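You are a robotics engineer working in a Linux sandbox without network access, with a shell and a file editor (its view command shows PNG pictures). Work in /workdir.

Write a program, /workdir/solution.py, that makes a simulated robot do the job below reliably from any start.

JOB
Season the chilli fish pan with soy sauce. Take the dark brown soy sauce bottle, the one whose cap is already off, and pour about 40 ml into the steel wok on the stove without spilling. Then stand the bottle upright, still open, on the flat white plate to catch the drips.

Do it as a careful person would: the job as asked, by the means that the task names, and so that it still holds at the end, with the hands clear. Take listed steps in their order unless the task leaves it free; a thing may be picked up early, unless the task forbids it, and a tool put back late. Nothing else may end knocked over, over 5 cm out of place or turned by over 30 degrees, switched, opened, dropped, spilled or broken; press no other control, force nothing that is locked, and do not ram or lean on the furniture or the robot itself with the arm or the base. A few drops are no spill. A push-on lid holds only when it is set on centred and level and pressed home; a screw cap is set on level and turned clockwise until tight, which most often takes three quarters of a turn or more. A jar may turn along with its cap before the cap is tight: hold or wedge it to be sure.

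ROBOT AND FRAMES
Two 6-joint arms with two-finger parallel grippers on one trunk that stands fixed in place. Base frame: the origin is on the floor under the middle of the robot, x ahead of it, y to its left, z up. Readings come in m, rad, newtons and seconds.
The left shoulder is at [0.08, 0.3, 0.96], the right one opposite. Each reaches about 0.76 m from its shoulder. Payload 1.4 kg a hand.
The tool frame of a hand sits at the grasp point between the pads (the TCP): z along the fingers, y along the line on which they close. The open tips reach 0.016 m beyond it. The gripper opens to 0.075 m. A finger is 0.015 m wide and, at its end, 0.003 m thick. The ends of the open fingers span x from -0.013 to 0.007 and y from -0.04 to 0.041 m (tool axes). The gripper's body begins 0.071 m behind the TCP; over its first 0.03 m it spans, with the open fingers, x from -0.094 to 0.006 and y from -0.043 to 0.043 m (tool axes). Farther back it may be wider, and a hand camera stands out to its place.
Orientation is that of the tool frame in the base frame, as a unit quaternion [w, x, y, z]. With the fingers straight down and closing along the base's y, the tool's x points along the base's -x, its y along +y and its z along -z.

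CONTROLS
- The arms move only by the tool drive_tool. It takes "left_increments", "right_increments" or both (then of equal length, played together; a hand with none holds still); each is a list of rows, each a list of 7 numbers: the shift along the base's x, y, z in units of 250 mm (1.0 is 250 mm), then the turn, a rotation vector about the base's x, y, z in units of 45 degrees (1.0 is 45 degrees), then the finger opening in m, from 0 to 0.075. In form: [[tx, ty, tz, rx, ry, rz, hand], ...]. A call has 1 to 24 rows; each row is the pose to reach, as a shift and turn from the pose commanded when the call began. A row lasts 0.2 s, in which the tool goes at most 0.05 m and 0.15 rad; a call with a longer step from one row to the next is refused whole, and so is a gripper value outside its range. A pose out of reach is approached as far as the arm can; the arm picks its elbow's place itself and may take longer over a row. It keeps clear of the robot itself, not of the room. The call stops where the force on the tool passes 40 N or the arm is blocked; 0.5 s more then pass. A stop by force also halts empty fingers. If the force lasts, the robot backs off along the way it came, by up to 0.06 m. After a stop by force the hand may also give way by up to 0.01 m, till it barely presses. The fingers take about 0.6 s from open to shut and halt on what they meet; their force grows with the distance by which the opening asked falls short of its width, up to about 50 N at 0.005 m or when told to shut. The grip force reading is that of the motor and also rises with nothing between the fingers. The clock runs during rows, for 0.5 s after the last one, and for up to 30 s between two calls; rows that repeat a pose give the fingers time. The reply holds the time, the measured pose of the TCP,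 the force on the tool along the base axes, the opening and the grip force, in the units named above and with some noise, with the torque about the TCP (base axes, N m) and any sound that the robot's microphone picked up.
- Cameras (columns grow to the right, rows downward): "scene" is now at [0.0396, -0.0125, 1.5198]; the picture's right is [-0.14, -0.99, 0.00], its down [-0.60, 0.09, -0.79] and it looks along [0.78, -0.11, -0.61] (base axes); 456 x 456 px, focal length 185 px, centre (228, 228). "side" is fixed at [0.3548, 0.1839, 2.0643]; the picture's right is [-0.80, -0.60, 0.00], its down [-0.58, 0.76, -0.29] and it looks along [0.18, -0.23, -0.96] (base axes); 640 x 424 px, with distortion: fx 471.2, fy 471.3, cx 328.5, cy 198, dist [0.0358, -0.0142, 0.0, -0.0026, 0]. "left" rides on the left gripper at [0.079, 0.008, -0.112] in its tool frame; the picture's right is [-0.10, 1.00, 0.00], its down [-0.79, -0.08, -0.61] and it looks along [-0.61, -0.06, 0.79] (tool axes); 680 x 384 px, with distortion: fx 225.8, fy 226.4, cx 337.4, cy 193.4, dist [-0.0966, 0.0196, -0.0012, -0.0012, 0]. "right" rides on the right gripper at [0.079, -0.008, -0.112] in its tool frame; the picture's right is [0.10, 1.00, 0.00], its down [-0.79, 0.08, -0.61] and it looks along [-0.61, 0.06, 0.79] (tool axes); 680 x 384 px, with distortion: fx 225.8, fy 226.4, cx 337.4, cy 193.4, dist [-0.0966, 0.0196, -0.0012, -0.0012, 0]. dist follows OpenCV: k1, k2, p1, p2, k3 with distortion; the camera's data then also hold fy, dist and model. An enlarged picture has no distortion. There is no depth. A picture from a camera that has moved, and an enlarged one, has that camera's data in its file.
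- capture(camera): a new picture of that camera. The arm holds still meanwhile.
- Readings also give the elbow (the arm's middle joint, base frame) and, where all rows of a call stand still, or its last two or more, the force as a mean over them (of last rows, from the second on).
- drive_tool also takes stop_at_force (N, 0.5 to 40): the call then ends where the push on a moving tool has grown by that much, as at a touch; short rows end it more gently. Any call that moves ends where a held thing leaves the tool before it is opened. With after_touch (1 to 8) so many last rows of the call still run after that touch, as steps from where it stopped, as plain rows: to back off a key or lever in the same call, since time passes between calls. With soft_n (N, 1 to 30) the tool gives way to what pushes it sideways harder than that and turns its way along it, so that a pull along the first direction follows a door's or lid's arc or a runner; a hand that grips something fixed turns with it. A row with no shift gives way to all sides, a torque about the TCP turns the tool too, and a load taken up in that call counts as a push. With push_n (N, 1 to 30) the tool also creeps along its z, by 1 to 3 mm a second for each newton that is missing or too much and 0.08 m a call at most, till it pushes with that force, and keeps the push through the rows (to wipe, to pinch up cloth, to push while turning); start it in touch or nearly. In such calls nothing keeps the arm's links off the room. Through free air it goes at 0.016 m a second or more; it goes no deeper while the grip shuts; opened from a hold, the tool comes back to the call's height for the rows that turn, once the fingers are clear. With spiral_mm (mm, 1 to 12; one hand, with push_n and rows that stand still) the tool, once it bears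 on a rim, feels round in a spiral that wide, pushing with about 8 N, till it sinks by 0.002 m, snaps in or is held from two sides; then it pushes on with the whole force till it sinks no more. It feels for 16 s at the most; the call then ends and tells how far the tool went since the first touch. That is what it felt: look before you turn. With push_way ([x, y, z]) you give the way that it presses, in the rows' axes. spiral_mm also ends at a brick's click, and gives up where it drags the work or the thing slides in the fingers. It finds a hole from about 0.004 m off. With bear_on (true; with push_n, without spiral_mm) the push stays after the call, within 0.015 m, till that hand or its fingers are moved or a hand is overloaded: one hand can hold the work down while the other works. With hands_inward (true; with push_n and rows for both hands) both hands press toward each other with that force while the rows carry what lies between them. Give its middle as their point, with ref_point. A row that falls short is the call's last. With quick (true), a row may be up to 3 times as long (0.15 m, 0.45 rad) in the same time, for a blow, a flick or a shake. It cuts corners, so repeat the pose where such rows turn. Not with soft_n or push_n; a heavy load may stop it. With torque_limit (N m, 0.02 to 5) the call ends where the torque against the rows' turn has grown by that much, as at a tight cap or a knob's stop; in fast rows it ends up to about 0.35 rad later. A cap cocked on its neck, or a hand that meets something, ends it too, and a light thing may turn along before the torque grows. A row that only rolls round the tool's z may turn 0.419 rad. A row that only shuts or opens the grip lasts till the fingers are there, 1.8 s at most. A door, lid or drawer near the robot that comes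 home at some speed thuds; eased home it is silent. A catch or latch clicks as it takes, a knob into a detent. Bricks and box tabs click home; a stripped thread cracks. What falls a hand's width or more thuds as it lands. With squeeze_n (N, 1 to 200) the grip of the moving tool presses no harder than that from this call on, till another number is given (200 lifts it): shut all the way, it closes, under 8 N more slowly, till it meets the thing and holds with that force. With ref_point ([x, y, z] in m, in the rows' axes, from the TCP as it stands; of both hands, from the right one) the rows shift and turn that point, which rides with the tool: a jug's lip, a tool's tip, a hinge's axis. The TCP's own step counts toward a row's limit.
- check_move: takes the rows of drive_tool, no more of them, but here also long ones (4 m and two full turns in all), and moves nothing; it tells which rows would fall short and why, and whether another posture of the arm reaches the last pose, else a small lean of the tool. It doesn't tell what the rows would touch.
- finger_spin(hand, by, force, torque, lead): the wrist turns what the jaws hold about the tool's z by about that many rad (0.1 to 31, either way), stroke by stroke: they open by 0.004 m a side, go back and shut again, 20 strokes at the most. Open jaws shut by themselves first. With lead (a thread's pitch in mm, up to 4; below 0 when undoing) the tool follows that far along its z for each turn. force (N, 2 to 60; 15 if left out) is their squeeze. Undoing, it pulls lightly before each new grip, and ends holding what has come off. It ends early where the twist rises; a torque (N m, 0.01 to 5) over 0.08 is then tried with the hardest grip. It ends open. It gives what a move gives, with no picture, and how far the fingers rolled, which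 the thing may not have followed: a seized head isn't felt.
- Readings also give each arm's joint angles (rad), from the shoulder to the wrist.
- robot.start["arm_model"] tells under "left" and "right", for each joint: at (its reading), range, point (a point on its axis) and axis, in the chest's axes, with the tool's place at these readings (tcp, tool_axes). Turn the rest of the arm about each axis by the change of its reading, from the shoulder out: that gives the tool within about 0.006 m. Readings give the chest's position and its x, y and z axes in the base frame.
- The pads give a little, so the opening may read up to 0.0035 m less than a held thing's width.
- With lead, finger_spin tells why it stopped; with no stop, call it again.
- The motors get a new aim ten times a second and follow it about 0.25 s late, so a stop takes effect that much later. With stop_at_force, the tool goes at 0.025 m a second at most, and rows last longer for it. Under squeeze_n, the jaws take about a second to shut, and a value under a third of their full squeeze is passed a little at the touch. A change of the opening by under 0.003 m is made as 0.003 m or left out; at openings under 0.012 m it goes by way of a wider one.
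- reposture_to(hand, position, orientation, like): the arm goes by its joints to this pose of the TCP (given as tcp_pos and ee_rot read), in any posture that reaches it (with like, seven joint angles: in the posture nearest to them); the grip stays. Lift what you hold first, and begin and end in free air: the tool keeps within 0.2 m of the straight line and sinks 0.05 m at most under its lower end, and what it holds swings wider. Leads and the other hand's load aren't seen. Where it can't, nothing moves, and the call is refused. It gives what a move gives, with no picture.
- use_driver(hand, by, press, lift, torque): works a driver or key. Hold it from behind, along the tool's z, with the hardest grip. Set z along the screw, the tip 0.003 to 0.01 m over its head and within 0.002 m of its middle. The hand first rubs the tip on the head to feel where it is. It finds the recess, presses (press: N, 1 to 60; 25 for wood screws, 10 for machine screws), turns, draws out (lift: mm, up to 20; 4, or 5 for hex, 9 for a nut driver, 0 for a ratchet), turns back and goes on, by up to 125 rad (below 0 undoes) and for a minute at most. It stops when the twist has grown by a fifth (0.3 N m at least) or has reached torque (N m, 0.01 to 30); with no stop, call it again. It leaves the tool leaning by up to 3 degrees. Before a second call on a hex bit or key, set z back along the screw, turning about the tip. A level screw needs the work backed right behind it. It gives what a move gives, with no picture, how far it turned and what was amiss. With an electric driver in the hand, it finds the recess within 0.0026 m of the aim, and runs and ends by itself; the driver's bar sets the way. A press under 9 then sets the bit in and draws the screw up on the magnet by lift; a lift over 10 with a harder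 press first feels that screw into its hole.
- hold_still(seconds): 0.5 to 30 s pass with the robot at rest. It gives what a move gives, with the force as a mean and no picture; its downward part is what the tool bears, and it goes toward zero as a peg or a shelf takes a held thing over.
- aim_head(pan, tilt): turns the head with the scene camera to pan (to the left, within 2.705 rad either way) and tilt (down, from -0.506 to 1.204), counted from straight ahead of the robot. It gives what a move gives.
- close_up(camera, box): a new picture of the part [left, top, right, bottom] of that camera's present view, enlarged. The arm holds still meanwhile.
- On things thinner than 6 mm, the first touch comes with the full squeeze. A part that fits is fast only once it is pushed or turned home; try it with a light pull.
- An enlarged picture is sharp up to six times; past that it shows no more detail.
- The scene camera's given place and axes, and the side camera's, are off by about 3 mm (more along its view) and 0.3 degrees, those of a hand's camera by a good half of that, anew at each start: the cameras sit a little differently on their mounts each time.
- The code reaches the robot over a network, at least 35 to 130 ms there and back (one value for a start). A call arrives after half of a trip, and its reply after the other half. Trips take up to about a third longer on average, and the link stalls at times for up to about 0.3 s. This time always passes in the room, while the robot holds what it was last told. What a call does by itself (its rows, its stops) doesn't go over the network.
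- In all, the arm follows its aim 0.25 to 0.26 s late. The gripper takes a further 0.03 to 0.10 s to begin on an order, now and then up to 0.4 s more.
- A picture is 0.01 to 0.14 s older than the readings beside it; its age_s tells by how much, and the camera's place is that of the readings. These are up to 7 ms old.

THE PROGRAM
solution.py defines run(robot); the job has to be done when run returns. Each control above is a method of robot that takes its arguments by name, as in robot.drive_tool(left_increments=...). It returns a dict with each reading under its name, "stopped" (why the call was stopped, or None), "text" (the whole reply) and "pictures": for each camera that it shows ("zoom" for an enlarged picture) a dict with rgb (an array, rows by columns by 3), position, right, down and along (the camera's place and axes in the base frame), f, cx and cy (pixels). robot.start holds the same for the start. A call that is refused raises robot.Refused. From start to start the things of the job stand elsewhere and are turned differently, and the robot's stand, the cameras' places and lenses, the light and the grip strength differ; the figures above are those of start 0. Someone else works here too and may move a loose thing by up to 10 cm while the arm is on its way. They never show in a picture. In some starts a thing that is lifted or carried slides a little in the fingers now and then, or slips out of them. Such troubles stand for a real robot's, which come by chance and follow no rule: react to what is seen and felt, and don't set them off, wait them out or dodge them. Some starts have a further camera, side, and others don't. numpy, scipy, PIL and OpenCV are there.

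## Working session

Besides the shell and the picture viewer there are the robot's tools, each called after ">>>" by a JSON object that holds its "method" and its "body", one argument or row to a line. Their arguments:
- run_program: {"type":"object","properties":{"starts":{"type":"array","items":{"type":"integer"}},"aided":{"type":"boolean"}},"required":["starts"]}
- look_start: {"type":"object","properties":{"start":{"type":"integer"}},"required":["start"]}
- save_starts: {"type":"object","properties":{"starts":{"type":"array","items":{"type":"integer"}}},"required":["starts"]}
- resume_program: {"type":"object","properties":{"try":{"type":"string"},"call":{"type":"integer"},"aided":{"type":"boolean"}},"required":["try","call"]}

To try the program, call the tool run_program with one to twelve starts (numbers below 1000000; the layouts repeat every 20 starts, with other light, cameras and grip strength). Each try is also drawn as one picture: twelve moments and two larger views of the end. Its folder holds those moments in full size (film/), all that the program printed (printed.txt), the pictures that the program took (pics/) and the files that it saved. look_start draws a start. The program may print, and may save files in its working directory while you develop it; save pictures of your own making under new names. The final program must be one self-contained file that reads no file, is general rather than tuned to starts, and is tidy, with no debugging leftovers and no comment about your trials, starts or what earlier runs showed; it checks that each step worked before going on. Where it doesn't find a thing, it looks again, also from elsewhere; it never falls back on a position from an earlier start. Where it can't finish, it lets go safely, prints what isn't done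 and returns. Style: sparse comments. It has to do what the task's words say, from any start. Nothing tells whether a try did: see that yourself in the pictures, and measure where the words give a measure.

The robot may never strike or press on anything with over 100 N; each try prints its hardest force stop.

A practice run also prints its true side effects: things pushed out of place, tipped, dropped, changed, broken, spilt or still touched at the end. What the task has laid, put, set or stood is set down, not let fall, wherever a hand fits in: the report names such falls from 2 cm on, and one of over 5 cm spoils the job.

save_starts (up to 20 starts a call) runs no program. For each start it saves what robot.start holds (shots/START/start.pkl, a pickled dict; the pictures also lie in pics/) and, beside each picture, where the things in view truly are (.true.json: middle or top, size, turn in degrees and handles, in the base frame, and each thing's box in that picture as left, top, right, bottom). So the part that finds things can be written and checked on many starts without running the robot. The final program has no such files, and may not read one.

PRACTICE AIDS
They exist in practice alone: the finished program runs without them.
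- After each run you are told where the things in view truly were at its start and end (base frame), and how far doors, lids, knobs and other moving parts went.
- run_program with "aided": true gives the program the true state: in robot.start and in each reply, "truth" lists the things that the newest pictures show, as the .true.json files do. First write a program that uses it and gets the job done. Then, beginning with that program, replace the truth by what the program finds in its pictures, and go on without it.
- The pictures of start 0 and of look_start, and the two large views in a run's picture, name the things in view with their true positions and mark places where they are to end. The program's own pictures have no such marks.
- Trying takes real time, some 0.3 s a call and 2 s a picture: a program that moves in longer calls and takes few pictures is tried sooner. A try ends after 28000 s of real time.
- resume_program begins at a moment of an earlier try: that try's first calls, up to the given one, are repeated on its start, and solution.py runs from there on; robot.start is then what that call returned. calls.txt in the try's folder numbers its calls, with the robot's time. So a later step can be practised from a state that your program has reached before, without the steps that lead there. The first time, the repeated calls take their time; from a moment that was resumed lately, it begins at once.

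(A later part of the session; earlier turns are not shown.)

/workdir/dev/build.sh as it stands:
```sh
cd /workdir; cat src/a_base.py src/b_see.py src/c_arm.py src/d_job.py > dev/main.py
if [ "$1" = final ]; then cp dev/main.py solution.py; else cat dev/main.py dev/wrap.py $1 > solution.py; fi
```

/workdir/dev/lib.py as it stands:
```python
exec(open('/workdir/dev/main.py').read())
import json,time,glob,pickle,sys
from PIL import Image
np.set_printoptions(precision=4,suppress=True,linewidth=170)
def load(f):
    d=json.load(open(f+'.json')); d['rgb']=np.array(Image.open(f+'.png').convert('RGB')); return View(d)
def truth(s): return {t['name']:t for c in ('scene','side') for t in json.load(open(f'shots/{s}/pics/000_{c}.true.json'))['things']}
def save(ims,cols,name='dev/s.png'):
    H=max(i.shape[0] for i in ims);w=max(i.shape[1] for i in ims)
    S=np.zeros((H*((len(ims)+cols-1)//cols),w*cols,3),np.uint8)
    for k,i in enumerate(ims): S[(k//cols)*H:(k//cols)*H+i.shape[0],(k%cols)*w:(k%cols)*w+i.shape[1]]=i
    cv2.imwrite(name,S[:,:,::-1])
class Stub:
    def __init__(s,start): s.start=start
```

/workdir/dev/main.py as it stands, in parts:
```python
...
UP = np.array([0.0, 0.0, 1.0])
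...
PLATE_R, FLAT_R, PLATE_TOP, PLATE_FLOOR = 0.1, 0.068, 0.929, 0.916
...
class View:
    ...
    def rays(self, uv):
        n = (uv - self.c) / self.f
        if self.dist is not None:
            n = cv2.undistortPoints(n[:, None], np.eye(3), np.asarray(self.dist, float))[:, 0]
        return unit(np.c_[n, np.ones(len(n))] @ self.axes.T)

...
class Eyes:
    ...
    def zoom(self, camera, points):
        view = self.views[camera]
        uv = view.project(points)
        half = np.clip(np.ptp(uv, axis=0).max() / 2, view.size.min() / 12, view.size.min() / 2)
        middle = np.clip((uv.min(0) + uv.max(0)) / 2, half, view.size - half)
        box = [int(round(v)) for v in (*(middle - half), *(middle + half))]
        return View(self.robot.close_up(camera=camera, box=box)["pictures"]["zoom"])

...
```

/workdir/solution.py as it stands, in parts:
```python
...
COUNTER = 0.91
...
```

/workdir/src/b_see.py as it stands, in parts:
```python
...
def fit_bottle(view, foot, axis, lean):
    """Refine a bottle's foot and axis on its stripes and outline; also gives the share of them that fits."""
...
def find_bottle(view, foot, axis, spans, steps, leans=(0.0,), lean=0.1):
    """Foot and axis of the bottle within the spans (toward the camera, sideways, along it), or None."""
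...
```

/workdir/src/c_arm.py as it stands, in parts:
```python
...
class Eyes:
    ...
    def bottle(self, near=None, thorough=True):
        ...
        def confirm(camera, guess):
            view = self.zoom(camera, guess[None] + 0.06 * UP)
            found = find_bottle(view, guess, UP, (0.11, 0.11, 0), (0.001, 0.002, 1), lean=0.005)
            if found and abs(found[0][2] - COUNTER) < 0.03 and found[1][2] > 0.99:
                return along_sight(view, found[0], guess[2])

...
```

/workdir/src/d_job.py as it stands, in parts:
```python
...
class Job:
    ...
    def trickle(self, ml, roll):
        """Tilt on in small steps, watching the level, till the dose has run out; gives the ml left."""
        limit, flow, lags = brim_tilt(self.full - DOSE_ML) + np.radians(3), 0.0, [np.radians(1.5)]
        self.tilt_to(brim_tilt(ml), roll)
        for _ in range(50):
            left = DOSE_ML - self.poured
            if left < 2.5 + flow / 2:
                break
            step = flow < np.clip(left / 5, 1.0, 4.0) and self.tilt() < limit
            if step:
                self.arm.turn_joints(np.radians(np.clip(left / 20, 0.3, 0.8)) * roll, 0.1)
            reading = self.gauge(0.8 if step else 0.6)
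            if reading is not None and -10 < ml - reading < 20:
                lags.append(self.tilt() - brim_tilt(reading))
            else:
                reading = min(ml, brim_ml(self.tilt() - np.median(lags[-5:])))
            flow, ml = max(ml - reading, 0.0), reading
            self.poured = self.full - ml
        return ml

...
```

View /workdir/dev/s.png

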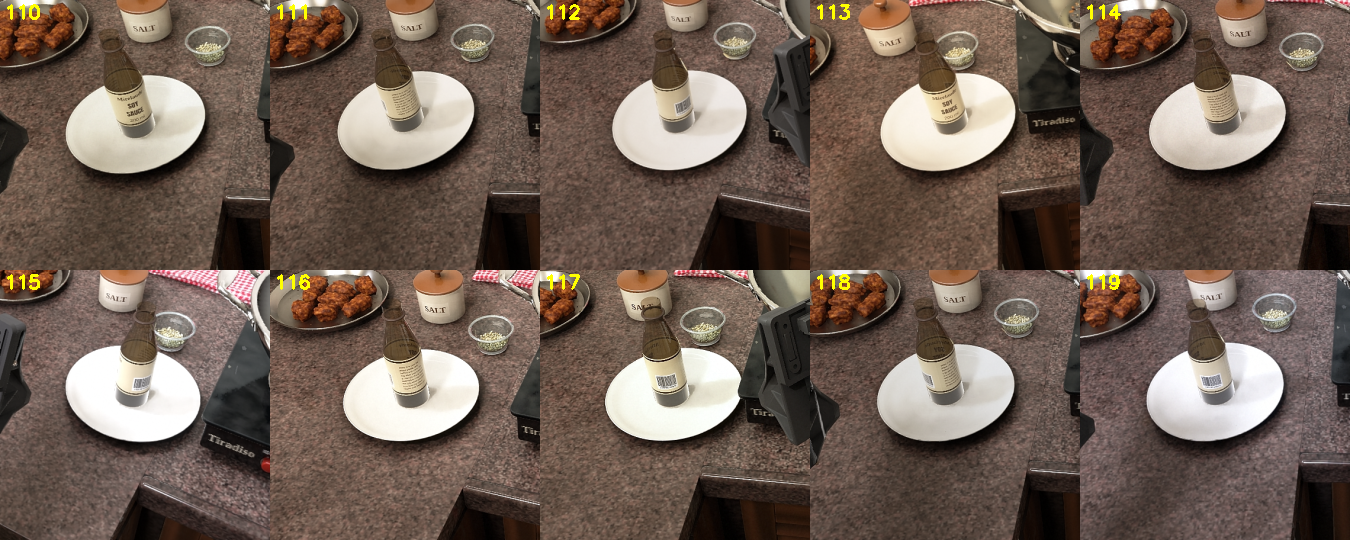

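```bash
cd /workdir; grep -h Poured runs/01[678]_*/printed.txt | awk '{print $2}' | tr '\n' ' '; echo; grep -h Poured runs/01[678]_*/printed.txt | awk '{s+=$2;n++} END{print s/n}'
cat > dev/t29.py <<'EOF'
exec(open('dev/lib.py').read())
for d in sorted(glob.glob('runs/%s*'%sys.argv[1])):
    out=[]
    for f in sorted(glob.glob(d+'/pics/*zoom.png')):
        v=load(f[:-4])
        if v.pos[2]<1.45 or abs(v.pos[0])>0.2: continue
        r=v.rays(np.array([v.size/2.0]))[0]
        p=v.pos+r*(0.97-v.pos[2])/r[2]
        out.append('%s:%.2f,%.2f'%(f.split('/')[-1][:3],p[0],p[1]))
    print(d[5:],' '.join(out))
EOF
python dev/t29.py 01[678]
```

```text
41 38 38 39 38 38 42 38 38 39 38 38 39 37 38 40 41 37 37 37 37 37 
38.4091
016_start100 002:0.40,0.12 004:0.57,0.13 006:0.89,-0.14 010:0.89,-0.14 011:0.89,-0.14 013:0.40,0.11 015:0.40,0.11 034:0.89,-0.14 141:0.57,0.13 143:0.57,0.13 167:0.65,0.15 168:0.57,0.13
016_start101 002:0.43,0.17 004:0.53,0.25 006:0.85,-0.07 010:0.85,-0.08 011:0.85,-0.08 013:0.43,0.17 015:0.43,0.17 032:0.85,-0.08 144:0.52,0.25 146:0.52,0.25 166:0.60,0.28 167:0.52,0.25
016_start102 002:0.40,0.16 004:0.51,0.13 006:0.83,-0.20 010:0.82,-0.20 011:0.82,-0.20 013:0.41,0.16 015:0.41,0.16 032:0.82,-0.20 144:0.51,0.13 146:0.51,0.13 164:0.59,0.14 165:0.51,0.13
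016_start103 002:0.39,0.21 004:0.54,0.18 006:0.85,-0.09 010:0.85,-0.09 011:0.86,-0.10 013:0.39,0.21 015:0.39,0.21 032:0.86,-0.10 157:0.54,0.18 159:0.54,0.18 178:0.62,0.21 179:0.54,0.18
016_start104 002:0.39,0.16 004:0.52,0.23 006:0.83,-0.08 010:0.83,-0.09 011:0.83,-0.09 013:0.40,0.16 015:0.40,0.16 032:0.83,-0.09 144:0.52,0.23 147:0.52,0.23 167:0.59,0.26 168:0.52,0.23
016_start105 002:0.37,0.18 004:0.51,0.20 006:0.81,-0.06 010:0.82,-0.06 011:0.82,-0.06 013:0.37,0.19 015:0.37,0.19 034:0.82,-0.06 137:0.51,0.20 139:0.51,0.20 160:0.59,0.22 161:0.51,0.20
016_start106 002:0.50,-0.09 004:0.49,-0.23 006:0.52,-0.63 010:0.52,-0.64 011:0.52,-0.64 013:0.51,-0.09 015:0.51,-0.09 032:0.52,-0.64 159:0.49,-0.23 162:0.49,-0.23 180:0.56,-0.26 181:0.49,-0.23
016_start107 002:0.56,-0.04 004:0.56,-0.19 006:0.17,-0.49 007:0.24,-0.66 008:1.08,-0.71 009:0.75,-1.04 014:0.58,-0.62 015:0.57,-0.62 017:0.57,-0.04 019:0.57,-0.04 036:0.57,-0.62 038:0.33,-0.70 039:0.33,-0.62 040:0.43,-0.63 156:0.56,-0.19 159:0.56,-0.19 178:0.64,-0.22 179:0.56,-0.19
016_start108 002:0.35,0.20 004:0.52,0.16 006:0.83,-0.14 010:0.82,-0.14 011:0.82,-0.14 013:0.35,0.20 015:0.35,0.20 041:0.36,0.20 042:0.52,0.16 044:0.35,0.21 046:0.35,0.21 065:0.82,-0.14 164:0.52,0.16 166:0.52,0.16 186:0.60,0.18 187:0.52,0.16
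016_start109 002:0.41,0.21 004:0.52,0.25 006:0.81,-0.03 010:0.81,-0.04 011:0.81,-0.04 013:0.41,0.21 015:0.41,0.21 034:0.81,-0.04 142:0.51,0.25 145:0.51,0.25 164:0.59,0.28 165:0.51,0.25
017_start102 002:0.40,0.16 004:0.51,0.13 006:0.83,-0.20 010:0.82,-0.20 011:0.82,-0.20 013:0.41,0.16 015:0.41,0.16 032:0.82,-0.20 135:0.51,0.13 137:0.51,0.13 155:0.59,0.14 156:0.51,0.13
017_start106 002:0.50,-0.09 004:0.49,-0.23 006:0.52,-0.63 010:0.52,-0.64 011:0.52,-0.64 013:0.51,-0.09 015:0.51,-0.09 042:0.50,-0.09 043:0.49,-0.23 046:0.50,-0.10 048:0.50,-0.10 065:0.52,-0.64 067:0.26,-0.63 068:0.36,-0.63 186:0.49,-0.23 188:0.49,-0.23 205:0.56,-0.26 206:0.49,-0.23
018_start110 002:0.35,0.22 004:0.51,0.24 006:0.83,-0.08 010:0.83,-0.08 011:0.83,-0.08 013:0.35,0.23 015:0.35,0.23 036:0.83,-0.08 147:0.51,0.25 149:0.51,0.25 167:0.59,0.28 168:0.51,0.25
018_start111 002:0.39,0.25 004:0.52,0.24 006:0.82,-0.08 010:0.82,-0.08 011:0.82,-0.08 013:0.39,0.25 015:0.39,0.25 032:0.82,-0.08 135:0.51,0.24 137:0.51,0.24 155:0.59,0.27 156:0.51,0.24
018_start112 002:0.53,-0.04 004:0.51,-0.18 006:0.14,-0.50 007:0.54,-0.58 011:0.53,-0.59 012:0.53,-0.59 014:0.53,-0.04 016:0.53,-0.04 033:0.53,-0.59 139:0.52,-0.18 141:0.52,-0.18 159:0.59,-0.21 160:0.52,-0.18
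018_start113 002:0.43,0.14 004:0.53,0.13 006:0.84,-0.12 010:0.83,-0.12 011:0.83,-0.12 013:0.43,0.14 015:0.43,0.14 034:0.83,-0.12 143:0.53,0.14 145:0.53,0.14 166:0.61,0.15 167:0.53,0.14
018_start114 002:0.42,0.27 004:0.53,0.27 006:0.83,-0.08 010:0.82,-0.08 011:0.82,-0.08 013:0.42,0.27 015:0.42,0.27 032:0.82,-0.08 148:0.52,0.27 150:0.52,0.27 166:0.60,0.30 167:0.52,0.27
018_start115 002:0.39,0.18 004:0.52,0.18 006:0.82,-0.08 010:0.82,-0.08 011:0.82,-0.08 013:0.39,0.18 015:0.39,0.18 034:0.82,-0.08 139:0.53,0.18 141:0.53,0.18 162:0.61,0.20 168:0.61,-0.04 169:0.61,0.21 170:0.53,0.18
018_start116 002:0.56,-0.06 004:0.61,-0.14 006:0.60,-0.56 010:0.61,-0.57 011:0.60,-0.57 013:0.56,-0.07 015:0.56,-0.07 032:0.60,-0.57 146:0.61,-0.14 148:0.61,-0.14 169:0.69,-0.17 170:0.61,-0.14
018_start117 002:0.46,-0.09 004:0.57,-0.25 006:0.62,-0.64 010:0.62,-0.64 011:0.62,-0.64 013:0.47,-0.09 015:0.47,-0.09 032:0.62,-0.64 034:0.42,-0.71 035:0.44,-0.64 036:0.51,-0.67 130:0.57,-0.25 132:0.57,-0.25 149:0.64,-0.28 150:0.56,-0.25
018_start118 002:0.35,0.18 004:0.51,0.24 006:0.83,-0.08 010:0.83,-0.09 011:0.83,-0.09 013:0.35,0.18 015:0.35,0.18 034:0.83,-0.09 138:0.51,0.25 140:0.51,0.25 159:0.59,0.28 160:0.51,0.25
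018_start119 002:0.39,0.16 004:0.52,0.19 006:0.84,-0.15 010:0.83,-0.15 011:0.83,-0.15 013:0.39,0.16 015:0.39,0.16 034:0.83,-0.15 153:0.51,0.18 155:0.51,0.19 171:0.59,0.21 172:0.51,0.18
```

```bash
cd /workdir; ls runs/018_start115/pics | grep png | tail -12; tail -14 runs/018_start115/calls.txt; sed -n '1,150p' src/b_see.py
```

```text
138_left.png
139_zoom.png
141_zoom.png
142_left.png
162_zoom.png
163_scene.png
164_side.png
165_zoom.png
167_scene.png
168_zoom.png
169_zoom.png
170_zoom.png
137 121.2 s drive_tool
138 123.0 s drive_tool
139 124.9 s drive_tool
140 126.7 s drive_tool
141 129.2 s drive_tool
142 129.3 s close_up
143 129.6 s capture
144 129.9 s capture
145 130.2 s close_up
146 131.8 s aim_head
147 131.9 s capture
148 132.2 s close_up
149 132.5 s close_up
150 132.7 s close_up
# ---------------------------------------------------------------- plate and wok

def ring(count):
    return heading(np.arange(count) * 2 * np.pi / count)


def disc_guesses(view, radius, z):
    gray, grid = view.log_gray(0.7), workspace(z, 0.008)

    def at(r):
        return sample(gray, view.project(grid[:, :, None] + r * ring(32)))

    edge = np.clip(at(radius - 0.008) - at(radius + 0.012), -0.3, 0.7).mean(-1)
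    score = edge + 0.3 * at(0.5 * radius).mean(-1)
    return [p for _, p in peaks(grid, np.where(view.inside(view.project(grid), 5), score, -9), 9, 4)]


def fit_disc(view, guess, radius, span):
    """Centre of a bright level rim near the guess, and the share of it that is seen."""
    gray, spokes = view.log_gray(0.8), ring(120)
    grid = lattice(guess, np.eye(3)[:2], (span, span), (0.003, 0.003))
    inner, outer = (sample(gray, view.project(grid[:, :, None] + (radius + d) * spokes[::3])) for d in (-0.004, 0.005))
    centre = peaks(grid, np.clip(inner - outer, -0.2, 0.5).mean(-1), 3, 1)[0][1]
    for reach in (6, 3):
        uv = view.project(centre + radius * spokes)
        normal = unit(np.roll(uv, -1, 0) - np.roll(uv, 1, 0))[:, ::-1] * [1, -1]
        normal *= np.sign(((uv - uv.mean(0)) * normal).sum(1))[:, None]
        shifts = np.arange(-reach, reach + 0.1, 0.25)
        drop = np.subtract(*(sample(gray, uv[:, None] + (shifts + d)[:, None] * normal[:, None]) for d in (-1.5, 1.5)))
        seen = (drop.max(1) > 0.25) & view.inside(uv, 3)
        edge = uv + shifts[drop.argmax(1), None] * normal

        def miss(c):
            return ((view.project(c + radius * spokes) - edge) * normal).sum(1)[seen]

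        centre = least_squares(lambda c: np.r_[miss(c), (c[2] - guess[2]) / 0.003], centre,
                               loss="cauchy", x_scale=0.01).x
    share = np.sum(np.abs(miss(centre)) < 1.2) / len(spokes) * (abs(centre[2] - guess[2]) < 0.025)
    return along_sight(view, centre, guess[2]), share


def skimmer_points(wok, way, reach):
    """Points on the skimmer that leans in the wok, by their distance from the wok's middle."""
    rise = np.interp(reach, [0.02, 0.18, 0.255], [-0.072, 0.03, 0.064])
    return wok + np.asarray(reach)[:, None] * heading(way)[..., None, :] + rise[:, None] * UP


def find_skimmer(view, wok):
    """The way that the skimmer's handle points, a long streak that is bright outside the rim; None if unclear."""
    ways, reach = np.radians(np.arange(-180, 180, 1.0)), np.linspace(0.05, 0.24, 39)
    across = np.arange(-0.02, 0.0201, 0.001)[:, None, None] * heading(ways + np.pi / 2)[:, None, None]
    uv = view.project(skimmer_points(wok, ways, reach)[:, None] + across)
    strips, uv = sample(view.log_gray(0.8), uv), uv[:, 14:-14]
    leads = (strips[:, 14:-14] - np.array([strips[:, :-28], strips[:, 28:]])) * view.inside(uv)
    outside = np.clip(leads.min(0), 0, 0.4)[..., reach > 0.165].mean(-1)
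    within = np.clip(np.maximum(leads.min(0), -leads.max(0)), 0, 0.25)[..., reach < 0.14].mean(-1)
    length = norm(uv[:, 6, -1] - uv[:, 6, 0])
    score = (outside + within).max(1) * np.minimum(1, 2.5 * length / length.max())
    return ways[score.argmax()] if score.max() > 0.3 else None


# ---------------------------------------------------------------- bottle

def facing(view, feet, axis):
    """Directions across the bottle, toward the camera and sideways, and the camera's distance."""
    out = view.pos - feet
    out = out - (out @ axis)[..., None] * axis
    return unit(out), np.cross(axis, unit(out)), norm(out)


def on_label(view, feet, axis, angles, heights, radius=BOTTLE_R):
    """Pixels of the bottle's wall, by height and by angle from the side that faces the camera."""
    front, side, _ = facing(view, feet, axis)
    a = np.radians(angles)[:, None]
    wall = feet[..., None, :] + radius * (np.cos(a) * front[..., None, :] + np.sin(a) * side[..., None, :])
    return view.project(wall[..., None, :, :] + np.asarray(heights)[:, None, None] * axis)


def bottle_guesses(view):
    """Places where a beige label stands between darker things."""
    r, g, b = np.log(cv2.GaussianBlur(view.img, (0, 0), 0.6) + 8).transpose(2, 0, 1)
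    features, grid = np.dstack([(r + g + b) / 3, g - b - 0.5 * (r - g)]), workspace(COUNTER, 0.005)

    def at(*where):
        return sample(features, on_label(view, grid, UP, *where)).mean((2, 3))

    rest = [at([-25, 25], [0.012]), at([-25, 25], [0.108]), *(at([a], [0.045, 0.075], 0.04) for a in (-90, 90))]
    lead = at([-45, -15, 15, 45], [0.042, 0.06, 0.08]) - np.array(rest)
    brighter = np.clip(lead[:2, ..., 0], -1, 0.9).sum(0) + np.clip(lead[2:, ..., 0], 0, 0.25).sum(0)
    score = brighter + 6 * np.clip(lead[[0, 2, 3], ..., 1], -0.1, 0.12).sum(0)
    return [p for _, p in peaks(grid, np.where(view.inside(view.project(grid + 0.06 * UP), 5), score, -9), 11, 6)]


def stripe_score(view, gray, feet, axis):
    heights = STRIPES[[0, 0, 0, 1, 1, 1]] + [-0.0022, 0, 0.0032, -0.0032, 0, 0.0022]
    uv = on_label(view, feet, axis, [-52, -27, 0, 27, 52], heights)
    v = np.moveaxis(sample(gray, uv), -2, 0)
    low, high = (np.clip(np.minimum(v[rim] + 0.15, v[label]) - v[stripe], -0.2, 0.5).mean(-1)
                 for rim, stripe, label in ((0, 1, 2), (5, 4, 3)))
    return (low + high + np.minimum(low, high)) * view.inside(uv[..., [1, 4], 2, :]).all(-1)


def stripe_pixels(view, gray, foot, axis, reach):
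    """Rows of (column, row, height on the bottle) along the label's two dark stripes."""
    angles, shifts, found = np.linspace(-64, 64, 21), np.arange(-reach, reach, 0.0001), []
    for height in STRIPES:
        uv = [on_label(view, foot, axis, angles, height + shifts + d) for d in (-0.002, -0.0008, 0, 0.0008, 0.002)]
        v = sample(gray, np.array(uv))
        dip = np.minimum(v[0], v[4]) - v[1:4].mean(0)
        best = uv[2][gaussian_filter1d(dip, 3, axis=0).argmax(0), np.arange(len(angles))]
        found += [(*p, height) for p in best[(dip.max(0) > 0.15) & view.inside(best)]]
    return np.array(found).reshape(-1, 3)


def outline_pixels(view, soft, foot, axis, reach):
    front, side, distance = facing(view, foot, axis)
    heights, shifts, found = np.linspace(0.008, 0.09, 24), np.arange(-reach, reach, 0.0001), []
    radii = np.where(heights < STRIPES[0] - 0.003, BOTTLE_R - 0.0005, BOTTLE_R)
    for sign in (-1, 1):
        out = BOTTLE_R / distance * front + sign * np.sqrt(1 - (BOTTLE_R / distance) ** 2) * side
        points = foot + heights[:, None, None] * axis + (radii[:, None] + shifts)[..., None] * out
        step = norm(np.subtract(*(sample(soft, view.project(points + d * out)) for d in (-0.0005, 0.0005))))
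        step = gaussian_filter1d(step, 0.8, axis=0) * np.exp(-0.3 * (shifts / reach) ** 2)
        best = np.c_[view.project(points[np.arange(len(heights)), step.argmax(1)]), radii]
        found.append(best[(step.max(1) > 0.6) & view.inside(best[:, :2])])
    return np.vstack(found)


def fit_bottle(view, foot, axis, lean):
    """Refine a bottle's foot and axis on its stripes and outline; also gives the share of them that fits."""
    gray, soft = view.log_gray(), cv2.GaussianBlur(np.sqrt(view.img), (0, 0), 0.6)
    across, x = np.array(facing(view, foot, axis)[:2]), np.zeros(5)

    def pose(x):
        return foot + x[:3] - 0.06 * x[3:] @ across, unit(axis + x[3:] @ across)

    for reach in (0.005, 0.0025, 0.0012):
        arcs = stripe_pixels(view, gray, *pose(x), min(reach, 0.003))
        sides = outline_pixels(view, soft, *pose(x), reach)
        if len(arcs) < 10:
            return foot, axis, 0.0
        rays, n = view.rays(np.vstack([arcs, sides])[:, :2]), len(arcs)

        def miss(x):
            f, a = pose(x)
            height, climb = (view.pos - f) @ a, rays @ a
            origin, flat = view.pos - f - height * a, rays - climb[:, None] * a
            nearest = -(flat @ origin) / norm(flat) ** 2
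            radius = norm(origin + nearest[:, None] * flat)
            hit = nearest - np.sqrt(np.maximum(BOTTLE_R ** 2 - radius ** 2, 1e-7)) / norm(flat)
```

```bash
cd /workdir; sed -n '150,180p' src/b_see.py; cat > dev/t30.py <<'EOF'
exec(open('dev/lib.py').read())
d='runs/018_start115/pics/'
ims=[]
for n in ('162','165','169'):
    v=load(d+n+'_zoom'); g=np.array([0.598,0.2,PLATE_FLOOR])
    print(n,find_bottle(v,g,UP,(0.11,0.11,0),(0.001,0.002,1),lean=0.005), fit_bottle(v,g,UP,0.005))
    ims.append(cv2.resize(v.img.astype(np.uint8),(420,420)))
save(ims,3)
EOF
python dev/t30.py
```

```text
            hit = nearest - np.sqrt(np.maximum(BOTTLE_R ** 2 - radius ** 2, 1e-7)) / norm(flat)
            return 1000 * np.r_[(height + climb * hit)[:n] - arcs[:, 2], radius[n:] - sides[:, 2]]

        x = least_squares(lambda x: np.r_[miss(x), x[:3] / 0.1, 0.2 * x[3:] / lean], x, loss="cauchy",
                          f_scale=200 * reach, x_scale=[0.01] * 3 + [0.1] * 2, max_nfev=25).x
    good = np.abs(miss(x)) < 0.5
    return *pose(x), min(good[:n].sum() / 42, good[n:].sum() / 32)


def find_bottle(view, foot, axis, spans, steps, leans=(0.0,), lean=0.1):
    """Foot and axis of the bottle within the spans (toward the camera, sideways, along it), or None."""
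    gray, (front, side, _) = view.log_gray(), facing(view, foot, axis)
    grid, starts = lattice(foot, [front, side, axis], spans, steps), []
    for slope in leans:
        feet, a = grid - 0.06 * slope * side, unit(axis + slope * side)
        starts += [(*peak, a) for peak in peaks(feet, np.array([stripe_score(view, gray, f, a) for f in feet]), 5, 2)]
    starts.sort(key=lambda start: -start[0])
    *pose, share = max((fit_bottle(view, f, a, lean) for _, f, a in starts[:3]), key=lambda fit: fit[2])
    return pose if share > 0.6 else None


# ---------------------------------------------------------------- sauce

def sauce_ml(level, tilt):
    """What the bottle holds at this tilt with the sauce's surface this high above its foot's middle."""
    heights = np.linspace(BORE[0][0], BOTTLE_H, 200)
    radii = np.interp(heights, *BORE)
    y = np.clip((level - heights * np.cos(tilt)) / np.sin(tilt) / radii, -1, 1)
    return 1e6 * np.mean(radii ** 2 * (np.arccos(-y) + y * np.sqrt(1 - y * y))) * (heights[-1] - heights[0])


162 [array([0.6303, 0.2102, 0.8796]), array([0.0495, 0.0268, 0.9984])] (array([0.6303, 0.2102, 0.8796]), array([0.0495, 0.0268, 0.9984]), np.float64(0.9047619047619048))
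165 None (array([0.598, 0.2  , 0.916]), array([0., 0., 1.]), 0.0)
169 [array([0.624 , 0.2085, 0.8863]), array([0.039 , 0.0171, 0.9991])] (array([0.6242, 0.2085, 0.886 ]), array([0.0398, 0.0173, 0.9991]), np.float64(0.9523809523809523))
```

View /workdir/dev/s.png

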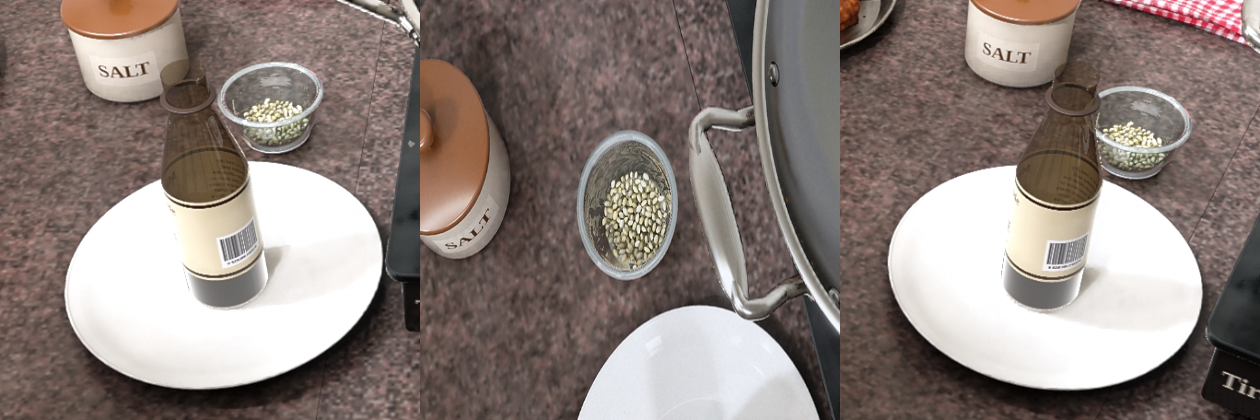

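```bash
cd /workdir; cp solution.py dev/solution_v18.py; python - <<'EOF'
p='src/d_job.py'; s=open(p).read()
assert s.count("if left < 2.5 + flow / 2:")==1
open(p,'w').write(s.replace("if left < 2.5 + flow / 2:","if left < 1.0 + flow / 2:"))
p='src/c_arm.py'; s=open(p).read()
old="if found and abs(found[0][2] - COUNTER) < 0.03 and found[1][2] > 0.99:"
assert s.count(old)==1
open(p,'w').write(s.replace(old,"if found and abs(found[0][2] - COUNTER) < (0.03 if near is None else 0.05) and found[1][2] > 0.99:"))
EOF
sh dev/build.sh final; diff dev/solution_v18.py solution.py; awk 'length>120' solution.py; md5sum solution.py
```

```text
429c429
<             if found and abs(found[0][2] - COUNTER) < 0.03 and found[1][2] > 0.99:
---
>             if found and abs(found[0][2] - COUNTER) < (0.03 if near is None else 0.05) and found[1][2] > 0.99:
980c980
<             if left < 2.5 + flow / 2:
---
>             if left < 1.0 + flow / 2:
d69f7e1508baa13e2b45c5145a88cabf  solution.py
```

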